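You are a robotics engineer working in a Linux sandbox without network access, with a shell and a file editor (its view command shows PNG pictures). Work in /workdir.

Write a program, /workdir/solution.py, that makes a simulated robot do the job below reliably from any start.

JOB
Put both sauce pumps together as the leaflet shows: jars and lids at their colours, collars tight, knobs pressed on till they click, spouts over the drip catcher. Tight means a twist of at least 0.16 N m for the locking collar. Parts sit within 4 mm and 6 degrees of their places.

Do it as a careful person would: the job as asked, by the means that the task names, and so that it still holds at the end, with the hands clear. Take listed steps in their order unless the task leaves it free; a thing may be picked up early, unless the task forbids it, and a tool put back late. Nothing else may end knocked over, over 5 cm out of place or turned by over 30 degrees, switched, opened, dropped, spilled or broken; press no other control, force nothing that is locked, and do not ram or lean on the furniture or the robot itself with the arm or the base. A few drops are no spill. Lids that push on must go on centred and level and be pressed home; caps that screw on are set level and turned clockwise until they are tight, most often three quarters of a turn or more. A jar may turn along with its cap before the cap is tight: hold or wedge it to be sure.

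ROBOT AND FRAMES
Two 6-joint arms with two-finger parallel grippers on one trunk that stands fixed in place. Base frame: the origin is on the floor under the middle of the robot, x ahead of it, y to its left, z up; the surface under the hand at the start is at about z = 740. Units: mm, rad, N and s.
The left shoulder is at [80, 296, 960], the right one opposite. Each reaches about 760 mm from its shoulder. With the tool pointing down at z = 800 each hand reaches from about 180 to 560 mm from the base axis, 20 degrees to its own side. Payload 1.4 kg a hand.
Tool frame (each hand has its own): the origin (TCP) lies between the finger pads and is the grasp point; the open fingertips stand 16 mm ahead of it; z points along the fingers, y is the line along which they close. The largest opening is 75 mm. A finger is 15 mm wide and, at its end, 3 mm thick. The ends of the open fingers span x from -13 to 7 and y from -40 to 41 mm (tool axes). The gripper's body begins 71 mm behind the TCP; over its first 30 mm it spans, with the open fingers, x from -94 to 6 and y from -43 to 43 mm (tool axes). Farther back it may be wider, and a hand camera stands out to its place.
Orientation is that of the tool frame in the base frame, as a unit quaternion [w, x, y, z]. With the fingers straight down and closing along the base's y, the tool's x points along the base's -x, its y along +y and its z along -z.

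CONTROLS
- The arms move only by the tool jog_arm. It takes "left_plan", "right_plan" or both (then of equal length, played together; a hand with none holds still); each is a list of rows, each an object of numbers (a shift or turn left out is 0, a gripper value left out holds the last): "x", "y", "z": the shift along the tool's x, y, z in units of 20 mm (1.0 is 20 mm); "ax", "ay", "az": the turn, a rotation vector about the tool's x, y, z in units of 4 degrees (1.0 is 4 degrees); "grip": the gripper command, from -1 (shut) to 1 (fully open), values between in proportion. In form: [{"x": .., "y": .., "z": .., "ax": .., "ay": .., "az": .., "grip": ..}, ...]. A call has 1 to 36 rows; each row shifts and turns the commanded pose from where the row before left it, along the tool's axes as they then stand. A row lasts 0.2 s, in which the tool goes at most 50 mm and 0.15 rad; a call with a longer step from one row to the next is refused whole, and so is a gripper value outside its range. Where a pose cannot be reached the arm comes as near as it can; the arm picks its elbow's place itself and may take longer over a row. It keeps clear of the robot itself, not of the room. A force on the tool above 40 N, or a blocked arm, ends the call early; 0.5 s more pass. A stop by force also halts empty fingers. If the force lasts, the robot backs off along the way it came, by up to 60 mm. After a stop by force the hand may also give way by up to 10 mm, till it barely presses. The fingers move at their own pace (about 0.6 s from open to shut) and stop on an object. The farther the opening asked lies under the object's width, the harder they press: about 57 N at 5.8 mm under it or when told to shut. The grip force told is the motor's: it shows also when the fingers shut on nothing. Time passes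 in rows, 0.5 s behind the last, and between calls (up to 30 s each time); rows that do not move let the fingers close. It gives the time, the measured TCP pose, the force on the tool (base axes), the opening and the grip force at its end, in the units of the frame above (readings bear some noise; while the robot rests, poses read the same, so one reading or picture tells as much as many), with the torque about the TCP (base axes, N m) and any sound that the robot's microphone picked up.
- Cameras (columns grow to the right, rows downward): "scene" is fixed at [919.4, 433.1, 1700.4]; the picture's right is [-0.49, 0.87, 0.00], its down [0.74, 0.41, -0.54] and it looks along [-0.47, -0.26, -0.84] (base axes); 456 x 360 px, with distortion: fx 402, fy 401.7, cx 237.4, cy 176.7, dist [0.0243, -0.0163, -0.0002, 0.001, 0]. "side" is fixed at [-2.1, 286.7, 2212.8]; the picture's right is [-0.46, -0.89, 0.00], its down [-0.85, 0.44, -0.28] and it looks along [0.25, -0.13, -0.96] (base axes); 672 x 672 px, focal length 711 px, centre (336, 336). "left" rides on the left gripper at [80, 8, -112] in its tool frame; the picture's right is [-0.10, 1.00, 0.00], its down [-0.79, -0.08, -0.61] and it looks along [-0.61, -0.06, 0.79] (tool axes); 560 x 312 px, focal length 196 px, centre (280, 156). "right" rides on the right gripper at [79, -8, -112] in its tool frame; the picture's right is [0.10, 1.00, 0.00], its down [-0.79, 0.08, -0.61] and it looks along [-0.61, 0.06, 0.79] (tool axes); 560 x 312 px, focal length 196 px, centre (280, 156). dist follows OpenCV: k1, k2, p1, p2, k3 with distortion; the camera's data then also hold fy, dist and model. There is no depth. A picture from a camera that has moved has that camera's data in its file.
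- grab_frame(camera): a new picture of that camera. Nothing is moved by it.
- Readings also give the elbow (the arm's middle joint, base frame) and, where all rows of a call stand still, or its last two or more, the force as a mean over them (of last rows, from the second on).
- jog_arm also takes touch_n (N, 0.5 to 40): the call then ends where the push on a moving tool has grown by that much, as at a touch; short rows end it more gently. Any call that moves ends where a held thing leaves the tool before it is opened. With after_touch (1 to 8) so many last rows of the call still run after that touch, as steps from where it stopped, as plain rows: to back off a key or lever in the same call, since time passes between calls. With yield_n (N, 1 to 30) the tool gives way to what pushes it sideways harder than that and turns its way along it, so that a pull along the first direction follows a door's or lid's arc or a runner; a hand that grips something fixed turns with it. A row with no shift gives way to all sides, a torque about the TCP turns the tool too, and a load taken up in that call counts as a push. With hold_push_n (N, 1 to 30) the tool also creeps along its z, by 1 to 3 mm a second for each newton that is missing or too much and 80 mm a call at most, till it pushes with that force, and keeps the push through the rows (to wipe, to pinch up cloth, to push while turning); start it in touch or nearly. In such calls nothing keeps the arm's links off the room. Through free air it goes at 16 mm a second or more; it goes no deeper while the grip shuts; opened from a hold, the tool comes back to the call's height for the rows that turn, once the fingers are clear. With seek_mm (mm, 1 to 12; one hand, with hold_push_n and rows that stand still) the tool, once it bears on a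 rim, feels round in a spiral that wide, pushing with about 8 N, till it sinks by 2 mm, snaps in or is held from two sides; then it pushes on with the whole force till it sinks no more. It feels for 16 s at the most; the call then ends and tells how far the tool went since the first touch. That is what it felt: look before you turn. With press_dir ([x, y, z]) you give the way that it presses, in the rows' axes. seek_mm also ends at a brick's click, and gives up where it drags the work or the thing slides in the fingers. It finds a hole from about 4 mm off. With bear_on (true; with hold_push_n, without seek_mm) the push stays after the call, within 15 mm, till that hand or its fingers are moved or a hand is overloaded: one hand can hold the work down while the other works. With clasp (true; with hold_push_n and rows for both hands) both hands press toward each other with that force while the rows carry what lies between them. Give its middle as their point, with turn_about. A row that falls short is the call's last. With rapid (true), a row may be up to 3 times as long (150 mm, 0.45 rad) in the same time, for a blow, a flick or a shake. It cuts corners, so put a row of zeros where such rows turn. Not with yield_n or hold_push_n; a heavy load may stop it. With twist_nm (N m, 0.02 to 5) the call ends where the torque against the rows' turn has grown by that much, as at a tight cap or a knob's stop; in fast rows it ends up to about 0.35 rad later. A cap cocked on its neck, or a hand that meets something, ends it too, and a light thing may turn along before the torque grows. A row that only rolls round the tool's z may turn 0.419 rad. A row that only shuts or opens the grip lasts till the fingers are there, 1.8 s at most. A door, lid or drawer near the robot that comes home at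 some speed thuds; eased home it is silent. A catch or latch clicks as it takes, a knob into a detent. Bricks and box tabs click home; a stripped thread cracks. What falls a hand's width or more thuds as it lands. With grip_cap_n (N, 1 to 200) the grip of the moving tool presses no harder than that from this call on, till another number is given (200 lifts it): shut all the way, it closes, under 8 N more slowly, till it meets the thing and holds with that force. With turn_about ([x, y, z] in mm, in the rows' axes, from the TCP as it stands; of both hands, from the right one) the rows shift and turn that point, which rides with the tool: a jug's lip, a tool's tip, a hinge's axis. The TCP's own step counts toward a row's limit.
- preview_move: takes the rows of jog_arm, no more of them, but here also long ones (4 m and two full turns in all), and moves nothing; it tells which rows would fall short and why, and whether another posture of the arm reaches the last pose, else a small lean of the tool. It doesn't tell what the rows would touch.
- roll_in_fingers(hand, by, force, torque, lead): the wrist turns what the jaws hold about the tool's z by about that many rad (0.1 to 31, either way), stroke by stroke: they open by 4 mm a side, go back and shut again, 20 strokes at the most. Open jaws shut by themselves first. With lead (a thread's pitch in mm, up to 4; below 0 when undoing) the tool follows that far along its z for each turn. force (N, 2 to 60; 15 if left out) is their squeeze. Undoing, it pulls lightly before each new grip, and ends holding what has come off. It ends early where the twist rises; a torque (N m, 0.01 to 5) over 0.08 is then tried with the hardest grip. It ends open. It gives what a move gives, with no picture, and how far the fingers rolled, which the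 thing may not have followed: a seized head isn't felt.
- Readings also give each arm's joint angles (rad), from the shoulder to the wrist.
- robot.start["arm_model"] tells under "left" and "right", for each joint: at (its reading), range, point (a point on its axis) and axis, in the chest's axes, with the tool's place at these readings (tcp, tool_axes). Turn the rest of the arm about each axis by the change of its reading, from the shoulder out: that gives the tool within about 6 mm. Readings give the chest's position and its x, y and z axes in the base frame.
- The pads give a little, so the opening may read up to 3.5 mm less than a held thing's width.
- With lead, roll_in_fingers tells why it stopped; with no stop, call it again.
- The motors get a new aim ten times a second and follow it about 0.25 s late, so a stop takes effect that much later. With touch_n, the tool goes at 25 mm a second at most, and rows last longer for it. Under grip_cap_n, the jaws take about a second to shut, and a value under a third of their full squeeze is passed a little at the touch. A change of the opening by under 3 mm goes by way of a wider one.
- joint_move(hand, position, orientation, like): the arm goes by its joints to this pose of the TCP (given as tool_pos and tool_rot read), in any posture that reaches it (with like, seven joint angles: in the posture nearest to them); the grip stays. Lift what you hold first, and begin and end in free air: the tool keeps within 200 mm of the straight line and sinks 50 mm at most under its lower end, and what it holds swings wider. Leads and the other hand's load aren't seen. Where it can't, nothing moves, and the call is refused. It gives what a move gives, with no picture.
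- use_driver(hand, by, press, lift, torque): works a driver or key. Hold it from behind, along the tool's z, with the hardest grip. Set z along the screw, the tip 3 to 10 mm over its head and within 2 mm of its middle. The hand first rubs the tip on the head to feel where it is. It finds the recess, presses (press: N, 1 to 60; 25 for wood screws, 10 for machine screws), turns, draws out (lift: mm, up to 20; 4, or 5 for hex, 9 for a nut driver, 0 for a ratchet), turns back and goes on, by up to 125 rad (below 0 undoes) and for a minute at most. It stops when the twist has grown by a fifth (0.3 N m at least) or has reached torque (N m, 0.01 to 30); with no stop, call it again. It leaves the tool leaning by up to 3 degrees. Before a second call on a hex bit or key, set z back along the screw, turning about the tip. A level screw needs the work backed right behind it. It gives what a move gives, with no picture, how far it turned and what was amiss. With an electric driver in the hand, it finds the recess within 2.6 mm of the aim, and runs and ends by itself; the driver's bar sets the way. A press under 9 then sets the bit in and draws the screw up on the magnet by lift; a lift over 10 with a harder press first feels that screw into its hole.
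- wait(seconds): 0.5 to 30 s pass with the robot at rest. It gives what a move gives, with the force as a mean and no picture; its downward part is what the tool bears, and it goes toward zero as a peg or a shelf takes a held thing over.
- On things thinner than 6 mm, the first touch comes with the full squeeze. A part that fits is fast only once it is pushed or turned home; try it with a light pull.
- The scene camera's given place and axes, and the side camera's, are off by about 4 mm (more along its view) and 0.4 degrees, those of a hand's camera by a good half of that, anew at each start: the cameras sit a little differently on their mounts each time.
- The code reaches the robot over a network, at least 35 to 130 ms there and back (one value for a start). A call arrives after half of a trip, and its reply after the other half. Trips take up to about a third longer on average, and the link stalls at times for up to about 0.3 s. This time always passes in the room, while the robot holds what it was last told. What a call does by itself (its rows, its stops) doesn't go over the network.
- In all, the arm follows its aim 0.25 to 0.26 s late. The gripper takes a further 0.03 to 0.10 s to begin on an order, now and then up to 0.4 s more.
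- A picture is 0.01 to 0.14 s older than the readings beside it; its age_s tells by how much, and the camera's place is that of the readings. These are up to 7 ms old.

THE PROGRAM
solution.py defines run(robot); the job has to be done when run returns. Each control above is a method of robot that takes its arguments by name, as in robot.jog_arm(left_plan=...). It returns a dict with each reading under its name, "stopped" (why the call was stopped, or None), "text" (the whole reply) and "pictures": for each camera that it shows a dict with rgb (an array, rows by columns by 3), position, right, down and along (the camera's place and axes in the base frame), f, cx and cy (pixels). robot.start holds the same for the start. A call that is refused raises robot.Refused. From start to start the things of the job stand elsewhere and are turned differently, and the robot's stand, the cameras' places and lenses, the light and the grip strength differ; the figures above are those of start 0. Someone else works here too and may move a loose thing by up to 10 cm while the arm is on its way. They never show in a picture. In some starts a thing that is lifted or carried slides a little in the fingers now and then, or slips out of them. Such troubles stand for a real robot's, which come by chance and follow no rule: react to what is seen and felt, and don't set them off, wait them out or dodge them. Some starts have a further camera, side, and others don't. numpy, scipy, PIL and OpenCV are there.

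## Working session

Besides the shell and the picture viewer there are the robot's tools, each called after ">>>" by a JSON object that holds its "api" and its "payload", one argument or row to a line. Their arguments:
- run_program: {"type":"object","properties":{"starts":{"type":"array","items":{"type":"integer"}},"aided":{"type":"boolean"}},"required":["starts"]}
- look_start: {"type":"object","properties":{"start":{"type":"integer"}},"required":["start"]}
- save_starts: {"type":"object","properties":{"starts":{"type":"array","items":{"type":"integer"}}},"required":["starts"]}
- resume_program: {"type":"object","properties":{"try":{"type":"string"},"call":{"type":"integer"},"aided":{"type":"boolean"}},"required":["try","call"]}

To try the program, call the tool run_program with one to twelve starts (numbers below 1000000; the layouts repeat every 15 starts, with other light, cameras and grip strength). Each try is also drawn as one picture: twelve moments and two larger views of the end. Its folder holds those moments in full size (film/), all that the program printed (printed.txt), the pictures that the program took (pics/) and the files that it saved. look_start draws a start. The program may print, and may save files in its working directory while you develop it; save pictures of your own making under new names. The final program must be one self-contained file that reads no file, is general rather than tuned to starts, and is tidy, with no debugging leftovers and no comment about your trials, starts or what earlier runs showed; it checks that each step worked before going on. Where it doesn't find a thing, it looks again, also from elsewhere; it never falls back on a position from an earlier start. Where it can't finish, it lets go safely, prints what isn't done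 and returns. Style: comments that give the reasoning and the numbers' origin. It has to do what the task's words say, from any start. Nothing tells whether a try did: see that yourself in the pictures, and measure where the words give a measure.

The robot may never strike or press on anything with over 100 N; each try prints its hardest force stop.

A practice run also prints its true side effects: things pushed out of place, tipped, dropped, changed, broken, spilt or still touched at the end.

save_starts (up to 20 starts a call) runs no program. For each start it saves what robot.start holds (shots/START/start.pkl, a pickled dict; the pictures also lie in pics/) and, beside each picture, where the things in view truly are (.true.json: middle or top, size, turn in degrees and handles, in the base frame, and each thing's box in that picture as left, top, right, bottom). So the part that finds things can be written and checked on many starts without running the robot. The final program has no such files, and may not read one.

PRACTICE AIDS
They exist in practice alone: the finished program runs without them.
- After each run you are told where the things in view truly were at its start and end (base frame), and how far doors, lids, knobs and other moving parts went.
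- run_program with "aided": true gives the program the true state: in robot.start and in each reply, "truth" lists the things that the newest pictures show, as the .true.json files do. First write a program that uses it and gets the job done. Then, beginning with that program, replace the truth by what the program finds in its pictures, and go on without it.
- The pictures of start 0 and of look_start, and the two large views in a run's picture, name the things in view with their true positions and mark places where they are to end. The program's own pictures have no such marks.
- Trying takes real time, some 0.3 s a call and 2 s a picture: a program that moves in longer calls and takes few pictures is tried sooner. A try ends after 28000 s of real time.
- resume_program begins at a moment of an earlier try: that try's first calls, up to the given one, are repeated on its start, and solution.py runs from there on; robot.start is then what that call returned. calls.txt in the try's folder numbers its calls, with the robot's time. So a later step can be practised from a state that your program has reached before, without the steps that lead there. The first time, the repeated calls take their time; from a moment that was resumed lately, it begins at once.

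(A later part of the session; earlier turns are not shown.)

```bash
cd /workdir; cat src/arm.py src/parts.py src/grips.py
```

```text
# ---------------------------------------------------------------- moving an arm

# A joint comes to rest short of its command by this much (rad), when moved down and up: its friction.
LAG = np.array([[-4, -13, -11, -6, -7, -5], [4, 13, 6, 7.5, 7, 6]]) / 1000
LEVER = np.array([400, 450, 330, 240, 170, 60])  # mm that the tool and its load move for one rad of each joint

# Why the true tool is not where it is read, as (usual value, spread); all are refined from the pictures.
OFFSET, FLEX, PLAY, BASE, WOBBLE = slice(0, 6), slice(6, 12), slice(12, 18), slice(18, 24), slice(24, 30)
ARM_USUAL = np.concatenate([np.radians([0, 0, -0.5, 0.7, 0, 0]),  # joint zeros
                            np.radians([0, 0.05, 0.22, 0.55, 0.3, 0.3]),  # give under gravity, per N m
                            np.radians([-0.17, -0.03, 0, -0.03, -0.08, 0]),  # play, taken up against the motor
                            np.zeros(12)])  # the arm's foot, and a rest that changes with the posture
ARM_SPREAD = np.concatenate([np.radians([1.0, 1.0, 1.5, 2.0, 1.3, 1.5]), np.radians([0.01, 0.05, 0.2, 0.4, 0.5, 0.4]),
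                             np.radians([0.05, 0.04, 0.05, 0.06, 0.06, 0.06]),
                             [3, 3, 3, 0.004, 0.004, 0.004], [0.9, 0.9, 0.9, 0.003, 0.003, 0.003]])


class Trouble(Exception):
    """A step did not go as planned; the caller looks again and tries anew."""


class Lost(Trouble):
    """A thing is not where it was thought to be."""

    def __init__(self, thing, message=None):
        super().__init__(message or f'the {thing.name} was lost from sight')
        self.thing = thing


class Arm:
    """One arm. Poses that go in and out are true ones; the readings' error and the joints' lag are made up for here."""

    def __init__(self, robot, hand):
        self.robot, self.hand = robot, hand
        self.error = ARM_USUAL.copy()
        self.lag = np.zeros(6)  # command less reading
        self.usual = LAG.copy()  # the lags that this arm has shown of late; they change with posture and load
        self.aim, self.sure = None, False  # the commanded pose, and whether it is known for certain
        self.held, self.gripped = None, 0.0  # the part in the hand, and the jaws' width when they took it
        self.heard, self.parked = set(), False
        self.take(robot.start)
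        self.mount = Node(inv(self.read) @ camera_pose(robot.start['pictures'][hand]))  # where the camera sits on the hand
        self.last_q = self.q  # the posture for which the wobble was last known

    def correct(self, step):
        self.error = self.error + step

    def take(self, reply):
        self.reply = reply
        self.width = float(reply[self.hand + '_grip_width'])
        self.force = np.array(reply[self.hand + '_contact_force'], float)
        self.read = frame(reply[self.hand + '_tool_pos'], quat_to_matrix(reply[self.hand + '_tool_rot']))
        self.q = inverse(self.hand, self.read)
        self.heard.update(sound for sound in ('snap', 'click', 'thud') if sound in str(reply.get('heard')))
        if 'now the measured one' in (reply.get('stopped') or ''):
            self.aim = self.read
        if self.aim is not None:
            self.lag = inverse(self.hand, self.aim) - self.q

    def joint_terms(self, q, lag):
        return np.hstack([np.eye(6), np.diag(gravity_torque(self.hand, q)), np.diag(np.tanh(lag / 0.003))])

    def foot(self):
        base = frame(arm_base(self.hand))
        return nudge(base, self.error[BASE]) @ inv(base)

    def pose(self):
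        """Where the tool truly is."""
        q = self.q + self.joint_terms(self.q, self.lag) @ self.error[:18]
        return self.foot() @ nudge(forward(self.hand, q)[0], self.error[WOBBLE])

    def sensitivity(self):
        """How pose() changes with each term of the error."""
        return np.hstack([tool_jacobian(self.hand, self.q) @ self.joint_terms(self.q, self.lag),
                          adjoint(inv(self.read) @ frame(arm_base(self.hand))), np.eye(6)])

    def joints_for(self, T):
        """The joint readings at which the tool truly has the pose T, but for the joints' play."""
        true = inverse(self.hand, inv(self.foot()) @ T @ inv(nudge(np.eye(4), self.error[WOBBLE])))
        q = true - self.joint_terms(true, np.zeros(6)) @ self.error[:18]
        return true - self.joint_terms(q, np.zeros(6)) @ self.error[:18]

    def play(self, lag):
        return self.error[PLAY] * np.tanh(lag / 0.003)

    def jog(self, rows, **options):
        self.take(self.robot.jog_arm(**{self.hand + '_plan': rows}, **options))
        return self.reply['stopped']

    def usual_aim(self):
        return forward(self.hand, self.q + np.clip(self.lag, *self.usual))[0]

    def lose_aim(self):
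        """After a call in which the robot chose its own way, the commanded pose can only be guessed."""
        self.aim, self.sure = self.usual_aim(), False

    def resync(self):
        """Makes the commanded pose known again; for free air only."""
        self.aim, self.sure = self.usual_aim(), True
        self.take(self.robot.joint_move(hand=self.hand, position=[float(v) for v in self.aim[:3, 3]],
                                        orientation=[float(v) for v in matrix_to_quat(self.aim[:3, :3])]))

    def rows_to(self, commands):
        """Rows that lead the commanded pose through the given ones, within the limits of 50 mm and 0.15 rad a row."""
        rows = []
        for T in commands:
            whole = gap(self.aim, T)
            n = max(1, math.ceil(max(np.linalg.norm(whole[:3]) / 49, np.linalg.norm(whole[3:]) / 0.148)))
            for k in range(n):
                step = gap(self.aim, T) / (n - k)
                self.aim = nudge(self.aim, step)
                rows.append(dict(zip(('x', 'y', 'z', 'ax', 'ay', 'az'),
                                     map(float, np.concatenate([step[:3] / 20, np.degrees(step[3:]) / 4])))))
        return rows

    def twist(self):
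        """The torque (N m) that meets a clockwise turn, as seen from above."""
        return float(self.reply[self.hand + '_torque'][2])

    def run(self, rows, **options):
        for first in range(0, len(rows), 36):
            stopped = self.jog(rows[first:first + 36], **options)
            if stopped and options:
                return stopped
            if stopped or any('out of reach' in key and key.startswith(self.hand) for key in self.reply):
                self.lose_aim()
                raise Trouble(f'the {self.hand} arm was stopped: {stopped or "out of reach"}')

    def follow(self, path, opening=None, still=0, share=1.0, touching=False, **options):
        """Goes through true tool poses, one to a row. Each command leads by the lag that its joint will have; a joint
        is not turned back for less than 0.3 mm. The lags that show at the end of a free move are learnt."""
        lag = np.clip(self.lag, *(self.usual + [[-0.004], [0.004]]))
        middle, first = self.usual.mean(0), self.q
        at, sense, commands = self.q + self.play(self.lag), np.sign(lag - middle), []
        for T in path:
            way = self.joints_for(T) - at
            moving = np.abs(way) * LEVER > np.where(way * sense > 0, 0.1, 0.3)
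            at, sense = at + way * moving, np.where(moving, np.sign(way), sense)
            lag = np.where(moving, middle + share * sense * (self.usual[1] - middle), lag)
            commands.append(forward(self.hand, at + lag - self.play(lag))[0])
        rows = self.rows_to(commands) + [{'x': 0.0} for _ in range(still)]
        if opening is not None:
            rows[0]['grip'] = float(opening / 37.5 - 1)
        stopped = self.run(rows, **options)
        if still and not touching:
            surplus = self.lag - np.where(sense > 0, self.usual[1], self.usual[0])
            news = np.clip(surplus, -0.012, 0.012) * ((np.abs(self.q - first) > 0.004) | (surplus * sense > 0))
            self.usual = np.clip(self.usual + news * np.where([sense < 0, sense > 0], 0.45, 0.2), LAG - 0.018, LAG + 0.018)
        return stopped

    def go(self, *stops, pace=20.0, still=1, touching=False):
        """Straight lines through true poses, at about pace mm a row."""
        path = []
        for A, B in zip((self.pose(),) + stops, stops):
            n = max(1, math.ceil(length(gap(A, B)) / pace))
            path += [between(A, B, (k + 1) / n) for k in range(n)]
        self.follow(path, still=still, touching=touching)

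    def miss(self, T, point=(0, 0, 0)):
        """How far (room axes) a point of the tool is from where it would be at the pose T."""
        return apply(self.pose(), point) - apply(T, point)

    def settle(self, T, within, point=(0, 0, 0), tries=4):
        """Creeps up on the pose T till the point (tool axes) is within so many mm along each of the room's axes.
        Reversals are made a little short, since a joint is easy to move on, and hard to take back."""
        for _ in range(tries):
            if np.linalg.norm(self.miss(T, point) / within) < 1 and np.linalg.norm(gap(self.pose(), T)[3:]) < 0.015:
                return
            self.follow([T], share=0.8, still=2)

    def circle(self, radius, shift):
        """Shifts the command and leads it round a level circle; the soft arm follows it by a few millimetres."""
        middle = shifted(self.aim, shift)
        self.run(self.rows_to([shifted(middle, radius * rot_z(a)[:, 0]) for a in range(0, 405, 45)] + [middle] * 2))

    def press(self, point, depth, sounds=frozenset()):
        """Pushes straight down, by 3 mm of command (about 1.2 N) at a time, and tells whether one of the sounds ended
        it. A leaning arm swerves under load, so the point of the tool is steered back. Ends with the load taken off."""
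        start = self.pose()
        for _ in range(0, depth, 3):
            if self.heard & sounds:
                break
            self.run(self.rows_to([shifted(self.aim, -3 * UP - 0.8 * self.miss(start, point) * [1, 1, 0])] * 2))
            note('press', self.miss(start, point), self.force, self.heard)
        self.follow([self.pose()], still=1, touching=True)
        return bool(self.heard & sounds)

    def empty(self):
        return self.width < 0.4 * self.gripped

    def set_grip(self, opening, squeeze=200):
        self.jog([{'grip': float(opening / 37.5 - 1)}], grip_cap_n=squeeze)


# ---------------------------------------------------------------- the parts

# Sizes were measured in close pictures. Each part's frame has its origin under its middle, z up, y to the back.
TABLE, MAT = 740.0, 8.0
POCKET_X, POCKET_Y, POCKET_FLOOR = 50.2, 31.3, 10.0
TRAY_Y, TRAY_FLOOR = -61.0, 7.0
BARREL_Y, RISER_Y = 20.0, -28.0


def outline_of(corners):
    return list(zip(corners, corners[1:] + corners[:1]))


STAND = Shape([prism(0, 31.55, 95, 61.95, 0, 52), prism(0, -61.95, 95, 31.55, 0, 13)],
              [prism(s * POCKET_X, POCKET_Y, 28.5, 53.4, POCKET_FLOOR, 52) for s in (-1, 1)]
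              + [prism(0, TRAY_Y, 82.5, 27.3, TRAY_FLOOR, 13)], step=3.1,
              lines=[line for s in (-1, 1) for line in outline_of(
                  [(s * x, -30.4, z) for x, z in ((20, 32.5), (80, 32.5), (80, 48), (20, 48))])])
JAR = Shape([prism(0, 0, 26.7, 51.7, 0, 85, 6.5)], [prism(0, 0, 24.3, 49.3, 3, 85, 5)], step=2.6)
LID = Shape([prism(0, 0, 28, 53, 0.5, 9)], [disc(0, BARREL_Y, 15.7, 0.5, 9), disc(0, RISER_Y, 10.1, 0.5, 9)], step=2.1)
BODY = Shape([prism(0, 0, 23, 48, 0, 7.3, 8), disc(0, BARREL_Y, 14.8, 7.3, 104), disc(0, RISER_Y, 9.5, 7.3, 92.3)],
             [disc(0, BARREL_Y, 10.8, 10, 104), disc(0, RISER_Y, 5.8, 60, 92.3)], step=2.1)
CATCHER = Shape([prism(0, 0, 79.5, 24.6, 0, 18, 7)], [prism(0, 0, 77.5, 22.6, 2, 18, 6)], step=2.6)
PLUNGER = Shape([disc(0, 0, 10.4, 0, 16), disc(0, 0, 4.9, 16, 89)], step=2.1)
BALL = Shape([], bars=[((0, 0, 0), (0, 0, 0), 6.9)])
SPRING = Shape([disc(0, 0, 10.1, -22.2, 22.2)], step=1.6, slack=0.4,
               core=(np.array([(x, y, z) for x in (-7, 7) for y in (-7, 7) for z in np.linspace(-22, 22, 20)]), np.ones((80, 3)) / 3 ** 0.5))
COLLAR = Shape([disc(0, 0, 19.9, 0, 18.7)], [disc(0, 0, 5.7, 15.5, 18.7)], step=1.6)
KNOB = Shape([disc(0, 0, 9, 0, 13.5), disc(0, 0, 15.2, 13.5, 22.3)], step=1.6)
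SPOUT_AXIS = np.array([(0, 0, 0), (0, 0, 34)] + [(0, -14 + 14 * math.cos(a), 48 + 14 * math.sin(a)) for a in np.linspace(0, math.pi / 2, 4)]
                      + [(0, -57 - 8 * math.sin(a), 54 + 8 * math.cos(a)) for a in np.linspace(0, math.pi / 2, 3)] + [(0, -65, 42)])
SPOUT_LEGS = list(zip(SPOUT_AXIS, SPOUT_AXIS[1:]))
SPOUT = Shape([disc(0, 0, 5.4, 0, 24), disc(0, 0, 9, 24, 28), disc(0, 0, 5.9, 28, 34), disc(0, -65, 5.9, 42, 54)],
              bars=[(a, b, 5.9) for a, b in SPOUT_LEGS[1:-1]], step=1.6,
              tube=(np.vstack([spread(a, b, 1.0) for a, b in SPOUT_LEGS]),
                    np.array([unit(b - a) for a, b in SPOUT_LEGS for _ in spread(a, b, 1.0)]), 5.7))
PLUNGER_HOLDERS = [(-116.7, 105.6), (-46.7, 105.6)]
SPOUT_HOLDERS = [(42.7, 116.6), (114.4, 116.6)]
LID_RAILS = [(105.5, -74.8), (105.5, 68.3)]
SMALL_MAT = Shape([prism(0, 0, 150, 150, 0, MAT)] + [disc(x, y, 14.4, MAT, 18.7) for x, y in PLUNGER_HOLDERS]
                  + [disc(x, -40, 6.7, MAT, 19.5) for x in (-116.4, -56.4)]
                  + [disc(x, y, 10, MAT, 33) for x, y in SPOUT_HOLDERS],
                  [disc(x, y, 5.8, 10, 33) for x, y in SPOUT_HOLDERS]
                  + [disc(x, y, 10.9, MAT, 18.7) for x, y in PLUNGER_HOLDERS], step=4.1)
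LID_MAT = Shape([prism(0, 0, 150, 150, 0, MAT)]
                + [prism(x, y + s * 42.5, 36, 4, MAT, 19.5) for x, y in LID_RAILS for s in (-1, 1)], step=4.1)
LEAFLET = Shape([prism(0, 0, 210, 149.5, -2, 0)], step=8.0,
                lines=[((x, -142.5, 0), (x, 119.5, 0)) for x in (-101, 0, 101)] + [((-202, y, 0), (202, y, 0)) for y in (-55.5, 32, 119.5)])


class Kind:
    """What is known of a kind of part: how many there are, its tint, and the poses in which it rests on level ground,
    each with the turn about the vertical after which it looks the same (0 if it is round). It is set down in the first."""

    def __init__(self, name, count, shape, tint, rests, round_=False, step=4.0):
        self.name, self.count, self.shape, self.tint, self.rests, self.round = name, count, shape, tint, rests, round_
        self.cloud, self.step = shape.surface(step), step
        self.set_down = rests[:2 if name in ('spring', 'spout') else 1]
        # A spout that is held upright can't be laid flat; it is leant over as far as the hand goes, and let fall the rest.
        self.topples = [(lifted(5.5, rot_y(s * 58)), 360) for s in (-1, 1)] if name == 'spout' else []
        self.least_score = 0.3 if name in ('leaflet', 'spring') else 0.4


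def lifted(z, R=None):
    return frame((0, 0, z), R)


LEVEL = np.eye(4)
FIXED = ('small mat', 'lid mat', 'leaflet')
KINDS = {k.name: k for k in [
    Kind('small mat', 1, SMALL_MAT, 'green', [(LEVEL, 360)]),
    Kind('lid mat', 1, LID_MAT, 'green', [(LEVEL, 360)]),
    Kind('leaflet', 1, LEAFLET, 'grey', [(lifted(142, rot_x(66)), 360)], step=10.0),
    Kind('stand', 1, STAND, 'grey', [(LEVEL, 360)]),
    *[Kind(colour + ' jar', 1, JAR, colour, [(LEVEL, 180)]) for colour in ('red', 'yellow')],
    *[Kind(colour + ' lid', 1, LID, colour, [(LEVEL, 360), (lifted(12), 360)]) for colour in ('red', 'yellow')],
    Kind('catcher', 1, CATCHER, 'black', [(LEVEL, 180)]),
    Kind('body', 2, BODY, 'grey', [(LEVEL, 360)], step=3.0),
    Kind('plunger', 2, PLUNGER, 'grey', [(LEVEL, 0)], True, 3.0),
    Kind('ball', 2, BALL, 'grey', [(lifted(7), 0)], True, 3.0),
    Kind('spring', 2, SPRING, 'grey', [(lifted(22.5), 0), (lifted(10.4, rot_y(90)), 180)], True, 3.0),
    Kind('collar', 2, COLLAR, 'grey', [(LEVEL, 0)], True, 3.0),
    Kind('knob', 2, KNOB, 'grey', [(LEVEL, 0)], True, 3.0),
    Kind('spout', 2, SPOUT, 'grey', [(lifted(10.8, rot_y(s * 95)), 360) for s in (-1, 1)], step=3.0)]}


# ---------------------------------------------------------------- how each part can be held

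X_AXIS, Y_AXIS = np.eye(3)[:2]
PITCHES = np.arange(-22, 22) * 90 / 11  # these steps take in 33 degrees, the most that the hand can lean at table level
# Where on the pads a part may lie, as x, z and a cost: low parts can only be had by the tips, or by one corner.
DEEP, MIDWAY = [(-3, 2, 0)], [(-3, 5, 0), (-2, 9, 0.15), (-8, 9, 0.25)]
BY_TIPS = [(-2, 9, 0), (-2, 11, 0.15), (-8, 9.5, 0.2), (2, 11, 0.25), (-8, 11, 0.4), (3, 12.3, 0.7)]


def hold(point, axis, width, pads, spare=18.0, cost=0.0):
    """Grips that close along the axis on the point, coming from all round; they open by spare mm over the width."""
    start = unit(np.cross(axis, Y_AXIS)) if abs(axis[2]) > 0.9 else -UP
    for y in (np.array(axis, float), -np.array(axis, float)):
        for angle in PITCHES:
            z = rot(y * math.radians(angle)) @ start
            for x, depth, extra in pads:
                T = frame(point, np.array([np.cross(y, z), y, z]).T) @ frame((-x, 0, -depth))
                yield T, width, min(width + spare, 75.0), cost + extra


def spins(step=20):
    return [frame(R=rot_z(a)) for a in range(0, 360, step)]


class Grips:
    """The grips of a kind in which the hand touches the part with its pads alone, as tool poses in the part's frame,
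    and the turns after which the part is as it was."""

    def __init__(self, name, turns, *holds):
        shape, usable = KINDS[name].shape, []
        ups = np.array([(rest @ turn)[2, :3] for rest in [LEVEL] + [rest for rest, _ in KINDS[name].rests] for turn in turns])
        for T, width, opening, cost in (grip for grips in holds for grip in grips):
            if (ups @ T[:3, 2]).min() > -0.2:
                continue  # it would come from below, however the part lies
            shut, wide = hand_points(width), hand_points(opening)
            points = np.vstack([shut - [0, 0, 0, 0.8]] + [wide - [0, 0, back, 0] for back in (0, 12, 30)])
            p = apply(T, points[:, :3])
            near = np.linalg.norm(p - shape.middle, axis=1) < shape.radius + points[:, 3]
            if (shape.distance(p[near]) >= points[near, 3]).all():
                usable.append((T, width, opening, cost))
        self.tools, self.widths, self.openings, self.costs = map(np.array, zip(*usable))
        self.turns = np.array(turns)
        # Which of them can take the part from level ground, or leave it there.
        heights = np.array([(rest @ turn)[2] for rest, _ in KINDS[name].rests for turn in turns]) @ self.tools
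        self.grounded = ((heights[..., :3] @ HAND_CORNERS[:, :3].T + heights[..., 3:] - HAND_CORNERS[:, 3]).min(2) > -2).any(1)


def all_grips():
    grips = {
        'stand': Grips('stand', [LEVEL], *[hold((0, y, 39), X_AXIS, 43.4, DEEP, cost=abs(y - 20) / 40) for y in (20, 0, 45)]),
        # In its tray the catcher is too close to the stand's wall for a finger, so it is pinched by its own wall.
        'catcher': Grips('catcher', spins(180), hold((0, 0, 11), Y_AXIS, 49.2, BY_TIPS[:3], 22),
                         *[hold((x, -23.6, 15), Y_AXIS, 2.0, BY_TIPS[:3], 16, 0.1 + abs(x) / 100) for x in (0, -40, 40)],
                         hold((78.5, 0, 15), X_AXIS, 2.0, BY_TIPS[:3], 16, 0.8)),
        'body': Grips('body', [LEVEL], *[hold((0, y, z), rot_z(a)[:, 0], width, MIDWAY[:1], 22, cost) for a in range(0, 180, 15)
                                         for y, z, width, cost in ((BARREL_Y, 97, 29.6, 0), (RISER_Y, 82, 19, 0.6))]),
        'plunger': Grips('plunger', spins(), hold((0, 0, 74), Y_AXIS, 9.8, MIDWAY[:1], 22), hold((0, 0, 50), Y_AXIS, 9.8, BY_TIPS[:1], 22, 0.5)),
        # A ball has one way of being held; it is the ball that may be turned any way.
        'ball': Grips('ball', [spin @ frame(R=rot_y(a)) for spin in spins(10) for a in PITCHES[17:30]],
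                      [grip for grip in hold((0, 0, 0), Y_AXIS, 13.8, BY_TIPS, 16) if grip[0][2, 2] < -0.999 and grip[0][1, 1] > 0]),
        'spring': Grips('spring', [spin @ flip for spin in spins() for flip in (LEVEL, frame(R=rot_x(180)))],
                        [grip for grip in hold((0, 0, 12), Y_AXIS, 20.2, MIDWAY) if grip[0][2, 2] < 0.01 and grip[0][1, 1] > 0]),
        # A collar is screwed on by a roll about the tool's own axis.
        'collar': Grips('collar', spins(), hold((0, 0, 10.5), X_AXIS, 39.6, [(0, 8.5, 0), (-8, 9, 0.2)])),
        'knob': Grips('knob', spins(), hold((0, 0, 18), X_AXIS, 30.4, MIDWAY)),
        # A spout lies on its side, and leans by 5 degrees on its flange. It is put in from above by its top tube, with
        # the hand leaning away from the knob, and to one side so that the nozzle does not hide the inlet from the camera.
        'spout': Grips('spout', [LEVEL], *[hold((0, 0, z), rot_z(a) @ Y_AXIS, width, BY_TIPS[:4], 16, cost + abs(a) / 20)
                                           for z, width, cost in ((11, 10.8, 0), (6, 10.8, 0.3), (26, 18, 0.8)) for a in (0, -12, 12)],
                       *[hold((0, y, 62), rot_y(a) @ UP, 11.8, BY_TIPS[1:], 18, 0.5) for y in (-27, -35, -43) for a in (-5, 5)],
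                       [(frame((0, -26, 62), rot_y(side) @ rot_x(back) @ rot_z(90) @ DOWN) @ frame((3, 0, -4)), 11.8, 34, 0)
                        for side in (-25, 25) for back in (10, 17, 25, 33)])}
    jar = Grips('red jar', spins(180), *[hold((0, y, 71), X_AXIS, 53.4, DEEP, 20, abs(y) / 60) for y in (0, -25, 25)],
                *[hold((x, 0, 76), X_AXIS, 2.4, MIDWAY[:1], 20, 2.0) for x in (-25.5, 25.5)],
                *[hold((0, y, 76), Y_AXIS, 2.4, MIDWAY[:1], 20, 2.4) for y in (-50.5, 50.5)])
    lid = Grips('red lid', [LEVEL], *[hold((0, y, 4.7), X_AXIS, 56, BY_TIPS[1:] + [(-2, 12.5, 0.3)], 17, abs(y) / 50) for y in (0, -15, 15)])
    return {**grips, 'red jar': jar, 'yellow jar': jar, 'red lid': lid, 'yellow lid': lid}
```

```bash
cd /workdir; cat src/world.py src/find.py
```

```text
# ---------------------------------------------------------------- where things are

LIFT = 22.0  # mm by which a part is lifted off the ground, and out of the plungers' holders, before it is carried off


class Thing(Node):
    """A part in the room. While it is held, its pose is kept in the frame of that hand's tool."""

    def __init__(self, kind, T):
        super().__init__(T)
        self.kind, self.shape, self.name = kind, kind.shape, kind.name
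        self.holder = None
        self.failures = []  # hand, grip and a cost for trying that again
        self.parent = None  # the part that it sits in or on, once it is in its place
        self.rise, self.tight = LIFT, False  # mm that it must go straight up to come free; whether it is screwed tight

    def pose(self):
        return self.T if self.holder is None else self.holder.pose() @ self.T


def own_axes(T, covariance):
    """A covariance given along the room's axes, along the axes of T."""
    A = adjoint(frame(R=T[:3, :3].T))
    return A @ covariance @ A.T


class World:
    """The arms, the things and the latest pictures, all tied together in one filter."""

    def __init__(self, robot):
        self.robot, self.filter = robot, Filter()
        self.arms = {hand: Arm(robot, hand) for hand in SIDE}
        self.things, self.pictures = [], []
        for arm in self.arms.values():
            self.filter.put(arm, [], np.diag(ARM_SPREAD ** 2))
            self.filter.put(arm.mount, [], variances([2.3, 2.3, 3.0], 0.15))
            self.fit_mount(arm, Picture(robot.start['pictures'][arm.hand]))

    def other(self, arm):
        return next(a for a in self.arms.values() if a is not arm)

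    def fit_mount(self, arm, picture):
        """The wide open fingers show where the camera sits."""
        fit = Fit([(picture, np.eye(4), [])], Fingers(arm.width), *self.filter.relation(arm.mount, ORIGIN))
        if fit.score > 0.55:
            self.filter.observe(arm.mount, ORIGIN, fit.T, fit.information, fit.pull)

    def tool_error(self, arm):
        """The terms of the tool pose's error. The wobble is forgotten as the arm leaves the posture it was seen in."""
        kept = np.ones(len(ARM_SPREAD))
        kept[WOBBLE] = math.exp(-np.linalg.norm(arm.q - arm.last_q) / 0.8)
        arm.error, arm.last_q = arm.error * kept, arm.q
        self.filter.put(arm, [(arm, np.diag(kept))], np.diag((1 - kept ** 2) * ARM_SPREAD ** 2))
        return arm.sensitivity()

    def look(self, arm):
        picture = Picture(self.robot.grab_frame(camera=arm.hand)['pictures'][arm.hand])
        error = adjoint(inv(arm.mount.T)) @ self.tool_error(arm)
        picture.T, picture.arm = arm.pose() @ arm.mount.T, arm
        picture.covered = hand_mask(picture, arm.mount.T, arm.width)
        self.filter.put(picture, [(arm, error), (arm.mount, np.eye(6))], variances(0.15, 0.03))
        self.pictures.append(picture)
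        return picture

    def forget_pictures(self):
        while self.pictures:
            self.filter.drop(self.pictures.pop())

    def add(self, kind, T, covariance):
        thing = Thing(kind, T)
        self.things.append(thing)
        self.filter.put(thing, [], covariance)
        return thing

    def remove(self, thing):
        self.things.remove(thing)
        self.filter.drop(thing)

    def put(self, thing, T, covariance, holder=None):
        """Starts afresh on a thing's pose: in the room, or in the frame of the holder's tool."""
        if thing.holder:
            thing.holder.held = None
        thing.T, thing.holder, thing.parent = T, holder, None
        if holder:
            holder.held = thing
        self.filter.put(thing, [], self.spinless(thing.kind, covariance))

    def offer(self, thing):
        """A part that is held out at rest counts as a thing in the room, as well known as the hand that holds it."""
        arm = thing.holder
        error = adjoint(inv(thing.T)) @ self.tool_error(arm)
        thing.T, thing.holder = thing.pose(), None
        self.filter.put(thing, [(thing, np.eye(6)), (arm, error)], variances(0, 0))

    def lose(self, thing):
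        if not thing.parent and len(self.family(thing)) == 1:
            self.remove(thing)

    def tie(self, thing, parent, local, play):
        """The thing has that pose in its parent's frame, but for the play."""
        self.put(thing, parent.T @ local, play)
        self.filter.put(thing, [(parent, adjoint(inv(local)))], self.spinless(thing.kind, play))
        thing.parent = parent

    def family(self, thing):
        """The thing and all that rides on it."""
        return [thing] + [t for child in self.things if child.parent is thing for t in self.family(child)]

    def loosen(self, thing, covariance):
        """The thing may have shifted by so much, and what rides on it along with it."""
        shove = Node(thing.T)
        self.filter.put(shove, [], self.spinless(thing.kind, covariance))
        for member in self.family(thing):
            self.filter.put(member, [(member, np.eye(6)), (shove, adjoint(inv(member.T) @ thing.T))], variances(0, 0))
        self.filter.drop(shove)

    def named(self, name):
        return [thing for thing in self.things if thing.name == name]

    def in_camera(self, picture, thing):
        return inv(picture.arm.mount.T) @ thing.T if thing.holder is picture.arm else inv(picture.T) @ thing.pose()

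    def in_the_way(self, picture, shape, T, but=None):
        """The shapes and poses of the things that may hide a shape at T, all in the picture's frame."""
        middle, others = apply(T, shape.middle), []
        for other in self.things:
            U = self.in_camera(picture, other)
            if other is not but and bar_distance(apply(U, [other.shape.middle]), (0, 0, 0), middle, other.shape.radius)[0] < shape.radius:
                others.append((other.shape, U))
        return others

    def fit(self, picture, thing):
        T, covariance = self.filter.relation(picture.arm.mount if thing.holder else picture, thing)
        return Fit([(picture, np.eye(4), self.in_the_way(picture, thing.shape, T, thing))], thing.shape, T, covariance)

    def accept(self, picture, thing, fit):
        self.filter.observe(picture.arm.mount if thing.holder else picture, thing, fit.T, fit.information, fit.pull)

    def study(self, picture, things=None):
        """Fits the things, the largest first, and takes in the good fits. Gives each thing's fit."""
        fits = {}
        for thing in sorted(self.things if things is None else things, key=lambda t: -t.shape.radius):
            if thing.holder in (None, picture.arm):
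                fit = fits[thing] = self.fit(picture, thing)
                fit.good = fit.count > 20 and fit.score > thing.kind.least_score and fit.surprise < 5
                if fit.good:
                    self.accept(picture, thing, fit)
        return fits

    def mats(self):
        return [thing for thing in self.things if thing.kind.tint == 'green']

    def ground(self, xy):
        """Height of the table or mat at each of the places."""
        z = np.full(len(xy), TABLE)
        for mat in self.mats():
            z[np.abs((xy - mat.T[:2, 3]) @ mat.T[:2, :2]).max(1) < 150] = TABLE + MAT
        return z

    def on_table(self, xy):
        """The table ends a little in front of the mats."""
        return xy[..., 0] > self.mats()[0].T[0, 3] - 203

    def underside(self, kind, T):
        """The ground's heights under the part's lowest points."""
        p = apply(T, kind.cloud)
        return self.ground(p[p[:, 2] < p[:, 2].min() + 6, :2])

    def grounded(self, kind, T):
        """A scanned pose, moved up or down if it has come to lie over other ground."""
        lowest = apply(T, kind.cloud)[:, 2].min()
        if lowest > TABLE + MAT + 3:
            return T
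        return shifted(T, UP * (self.underside(kind, T).mean() - lowest))

    def resting(self, kind, T, mm, deg):
        """Covariance of a resting part's pose. It is level, unless it lies across the edge of a mat."""
        ground = np.hstack([self.underside(kind, shifted(T, (x, y, 0))) for x in (-mm, mm) for y in (-mm, mm)])
        rise, lean = (0.3, 0.15) if np.ptp(ground) == 0 else (0.7 * mm, deg)
        if kind.name == 'spout':
            rise, lean = max(rise, 1.0), max(lean, 2.0)
        middle = frame(apply(T, kind.shape.middle))
        A = adjoint(inv(T) @ middle)
        return self.spinless(kind, A @ variances([mm, mm, rise], [lean, lean, deg]) @ A.T)

    @staticmethod
    def spinless(kind, covariance):
        """A round part's turn about its axis can't be seen and does not matter, so it is held fixed."""
        free = np.array([1, 1, 1, kind.name != 'ball', kind.name != 'ball', not kind.round], float)
        return covariance * np.outer(free, free) + variances(0.01, 0.01)


# ---------------------------------------------------------------- finding things

def silhouette(picture, kind, T, grow):
    """The pixels that a part at T (in the picture's frame) covers, and so many mm round them."""
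    mask = np.zeros(picture.covered.shape, np.uint8)
    p = apply(T, kind.cloud)
    p = p[p[:, 2] > 40]
    uv = np.rint(picture.project(p)).astype(int)
    inside = (uv >= 0).all(1) & (uv < [picture.width, picture.height]).all(1)
    size = np.ceil((kind.step / 2 + grow) * picture.f / p[:, 2]).astype(int)
    for n in np.unique(size[inside]):
        dots = np.zeros_like(mask)
        dots[tuple(uv[inside & (size == n)].T[::-1])] = 1
        mask |= cv2.dilate(dots, cv2.getStructuringElement(cv2.MORPH_ELLIPSE, (2 * n + 1, 2 * n + 1)))
    return mask > 0


class Finder:
    """Finds parts in the pictures that the world holds. Tints, summed over all pictures on a map of the table, propose
    places; there the parts' edges are fitted in several pictures at once. What is found is masked out."""

    CELL = 4.0

    def __init__(self, world, low=(120, -620), high=(850, 850)):
        self.world, self.pictures = world, list(world.pictures)
        self.cells = np.stack(np.meshgrid(*[np.arange(a, b, self.CELL) for a, b in zip(low, high)], indexing='ij'), -1)
        self.explained = {picture: picture.covered.copy() for picture in self.pictures}

    def heat(self, tint, height, size):
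        """How much of the tint the pictures show at that height over each cell, on average over size mm."""
        xy = self.cells.reshape(-1, 2)
        points = np.column_stack([xy, self.world.ground(xy) + height])
        total, weight = np.zeros((2, len(xy)))
        for picture in self.pictures:
            p = apply(inv(picture.T), points)
            at = np.flatnonzero(picture.shows(p))
            u, v = np.rint(picture.project(p[at])).astype(int).T
            w = ~self.explained[picture][v, u] * (300 / np.linalg.norm(p[at], axis=1)) ** 3
            total[at] += w * picture.tint(tint)[v, u]
            weight[at] += w
        total, weight = [cv2.GaussianBlur(a.reshape(self.cells.shape[:2]), (0, 0), size / self.CELL) for a in (total, weight)]
        return total / (weight + 0.25)

    def explain(self, thing):
        for picture in self.pictures:
            T = self.world.in_camera(picture, thing)
            if thing.kind.tint == 'green':  # things lie on the mats, so only their edges are accounted for
                lines = np.zeros(picture.covered.shape, np.uint8)
                u, v = np.rint(Edges(picture, thing.shape, T, most=9999).uv).astype(int).T
                lines[v, u] = 1
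                self.explained[picture] |= cv2.dilate(lines, np.ones((7, 7))) > 0
            else:
                self.explained[picture] |= silhouette(picture, thing.kind, T, 2.0)

    def views(self, shape, T, most):
        """The nearest pictures that show a shape at T unhidden, as a fit takes them."""
        probes = apply(T, shape.middle + 0.3 * (shape.high - shape.low) * np.vstack([np.eye(3), -np.eye(3)]))
        ranked = []
        for picture in self.pictures:
            C = inv(picture.T)
            p = apply(C, probes)
            ok = picture.shows(p)
            if ok.sum() >= 3:
                u, v = np.rint(picture.project(p[ok])).astype(int).T
                ranked.append((((~self.explained[picture][v, u]).sum() + 1) / np.linalg.norm(p.mean(0)) ** 2, picture, C))
        ranked.sort(key=lambda r: -r[0])
        return [(picture, C, self.world.in_the_way(picture, shape, C @ T)) for _, picture, C in ranked[:most]]

    def scan(self, kind, spot, reach, keep):
        """The best few resting poses of a kind with its middle near the spot, by a coarse match of edges."""
        shape, found = kind.shape, []
        shifts = np.linspace(-reach, reach, 2 * min(10, math.ceil(reach / 2.5)) + 1)
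        for rest, period in kind.rests:
            rest = shifted(rest, -apply(rest, shape.middle) * [1, 1, 0])
            base = frame((*spot, self.world.ground(spot[None])[0]))
            views = self.views(shape, base @ rest, 3)
            stride = 30 if shape.radius < 100 else 15
            grid = np.stack(np.meshgrid(shifts, shifts, np.radians([-stride / 3, 0, stride / 3] if period else [0])), -1).reshape(-1, 3)
            moves = np.zeros((len(grid), 6))
            moves[:, [0, 1, 5]] = grid
            for yaw in range(0, period or 1, stride):
                U = frame(R=rot_z(yaw)) @ rest
                edges = [e for picture, C, others in views for e in cues(picture, shape, C @ base @ U, others, 70)]
                if edges:
                    worth = agreement(edges, moves @ adjoint(inv(U)).T, 1.4 if shape.radius < 35 else 2.8)
                    found.append((worth.max(), nudge(base, moves[worth.argmax()]) @ U))
        return [T for _, T in sorted(found, key=lambda f: -f[0])[:keep]]

    def settle(self, kind, T):
        """Fits a part from a rough resting pose."""
        T = self.world.grounded(kind, T)
        return Fit(self.views(kind.shape, T, 4), kind.shape, T, self.world.resting(kind, T, 4.0, 7.0), 700)

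    def adopt(self, kind, T):
        """Adds a part to the world, and lets every picture have its say on it."""
        thing = self.world.add(kind, T, self.world.resting(kind, T, 3.0, 3.0))
        for picture in self.pictures:
            self.world.study(picture, [thing])
        self.explain(thing)
        return thing

    def find_mats(self):
        """The two green mats come first: they are large enough to be fitted while the arms' errors are still unknown.
        Each is the square that covers the most green; the one with the small parts' holders is on the right."""
        green, side = np.minimum(self.heat('green', MAT, 4) * 2, 1).astype(np.float32), round(300 / self.CELL)
        found = []
        for _ in range(2):
            best = (0,)
            for yaw in range(-20, 21, 2):
                turn = cv2.getRotationMatrix2D((side * 0.7, side * 0.7), -yaw, 1)
                turn[:, 2] += turn[:, :2] @ [side * 0.2, side * 0.2]
                square = cv2.warpAffine(np.ones((side, side), np.float32), turn, (round(side * 1.4) | 1,) * 2)
                covered = cv2.filter2D(green, -1, square, borderType=cv2.BORDER_CONSTANT)
                at = np.unravel_index(covered.argmax(), covered.shape)
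                best = max(best, (covered[at], *self.cells[at], -yaw))
            if best[0] < 0.2 * side ** 2:
                return
            found.append(frame((*best[1:3], TABLE), rot_z(best[3] - 90)))
            green[np.abs(self.cells - best[1:3]).max(-1) < 190] = 0
        for name, T in zip(('small mat', 'lid mat'), sorted(found, key=lambda T: T[1, 3])):
            self.world.add(KINDS[name], T, variances([15, 15, 0.2], [0.05, 0.05, 4]))
        # The pictures that show most of a mat go first, and narrow down where the others have to search.
        pairs = [(picture, mat) for picture in self.pictures for mat in self.world.mats()]
        for _ in range(2):
            shown = {(p, m): Edges(p, m.shape, self.world.in_camera(p, m), most=9999).weight.sum() for p, m in pairs}
            pairs = [(p, m) for p, m in sorted(pairs, key=shown.get, reverse=True)
                     if shown[p, m] > 80 and not self.world.study(p, [m])[m].good]
        for mat in self.world.mats():
            self.explain(mat)

    def tinted(self, kind, fit):
        """The area (mm²) of the fitted part that has its tint, less the area that has not."""
        areas = []
        for picture, C, _ in fit.views:
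            mask = silhouette(picture, kind, C @ fit.T, -1.0) & ~self.explained[picture]
            areas.append((2 * picture.tint(kind.tint)[mask] - 1).sum() * (apply(C @ fit.T, kind.shape.middle)[2] / picture.f) ** 2)
        return float(np.mean(areas))

    def missing(self, names):
        return [KINDS[n] for n in names if sum(t.name == n for t in self.world.things) < KINDS[n].count]

    def best_at(self, kinds, spot):
        """The kind and fit that account best for what lies at the spot, or None."""
        options = []
        for kind in kinds:
            for T in self.scan(kind, spot, min(0.45 * kind.shape.radius + 4, 60), 1 if kind.round else 3):
                fit = self.settle(kind, T)
                if fit.count:
                    area = self.tinted(kind, fit)
                    trace('   ', kind.name, apply(fit.T, kind.shape.middle).round(), round(fit.score, 2), round(area), round(fit.count))
                    if fit.score > kind.least_score and (area > 0 or kind.tint == 'grey' and kind.shape.radius > 60):
                        options.append(((fit.score - 0.25) * math.sqrt(max(area, 1) if kind.shape.radius < 60 or kind.tint != 'grey' else 1), kind, fit))
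        return max(options, key=lambda o: o[0])[1:] if options else None

    def find(self, names, near, within, misses=4):
        """Looks for the missing parts among kinds of one tint, at the most promising places within reach of near."""
        liking = np.exp(-0.5 * (np.linalg.norm(self.cells - near, axis=-1) / within) ** 4) * self.world.on_table(self.cells)
        while misses and self.missing(names):
            kinds = self.missing(names)
            size = min(kind.shape.radius for kind in kinds) * 0.35
            heat = self.heat(kinds[0].tint, 8, size)
            heat = (heat - 0.7 * cv2.GaussianBlur(heat, (0, 0), (2 * size + 20) / self.CELL)) * liking  # parts stand alone
            if heat.max() < 0.08:
                return
            spot = self.cells[np.unravel_index(heat.argmax(), heat.shape)]
            best = self.best_at(kinds, spot)
            trace(spot, round(heat.max(), 2), best and best[0].name)
            if best:
                self.adopt(best[0], best[1].T)
            else:
                liking = liking * (np.linalg.norm(self.cells - spot, axis=-1) > max(1.5 * size, 25))
                misses -= 1

    def review(self):
        """Fits the things that are known already, and forgets the loose ones that the pictures no longer show."""
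        world = self.world
        for thing in sorted(world.things, key=lambda t: (t.kind.tint != 'green', -t.shape.radius)):
            if thing.name not in FIXED + ('stand',) and not thing.parent:
                fit = self.settle(thing.kind, thing.T)
                trace('review', thing.name, fit.score, fit.count)
                if fit.count and fit.score < thing.kind.least_score:
                    world.remove(thing)
                    continue
                world.put(thing, fit.T, world.resting(thing.kind, fit.T, 2.0, 2.0))
            for picture in self.pictures:
                world.study(picture, [thing])
            self.explain(thing)

    def find_all(self):
        if self.world.mats():
            self.review()
        else:
            self.find_mats()
        if not self.world.mats():
            raise Trouble('the mats are not to be seen')
        small, large = [mat.T for mat in self.world.mats()]
        middle = (small[:2, 3] + large[:2, 3]) / 2
        for colour in ('red', 'yellow'):
            self.find([colour + ' lid', colour + ' jar'], large[:2, 3], 400)
        for kind in self.missing(['leaflet']):
            best = self.best_at([kind], middle + [240, 0])
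            if best:
                self.adopt(kind, best[1].T)
        self.find(['stand'], middle, 180)
        self.find(['catcher'], large[:2, 3], 400)
        self.find(['body'], large[:2, 3], 450)
        for x, y in PLUNGER_HOLDERS:
            T = small @ frame((x, y, MAT))
            if self.missing(['plunger']) and all(np.linalg.norm((t.T - T)[:3, 3]) > 12 for t in self.world.named('plunger')):
                fit = self.settle(KINDS['plunger'], T)
                trace('plunger', fit.score)
                if fit.score > 0.4:
                    self.adopt(KINDS['plunger'], fit.T)
        self.find(['collar', 'knob', 'spout', 'spring', 'ball', 'plunger'], small[:2, 3] + [0, 80], 520, 10)
```

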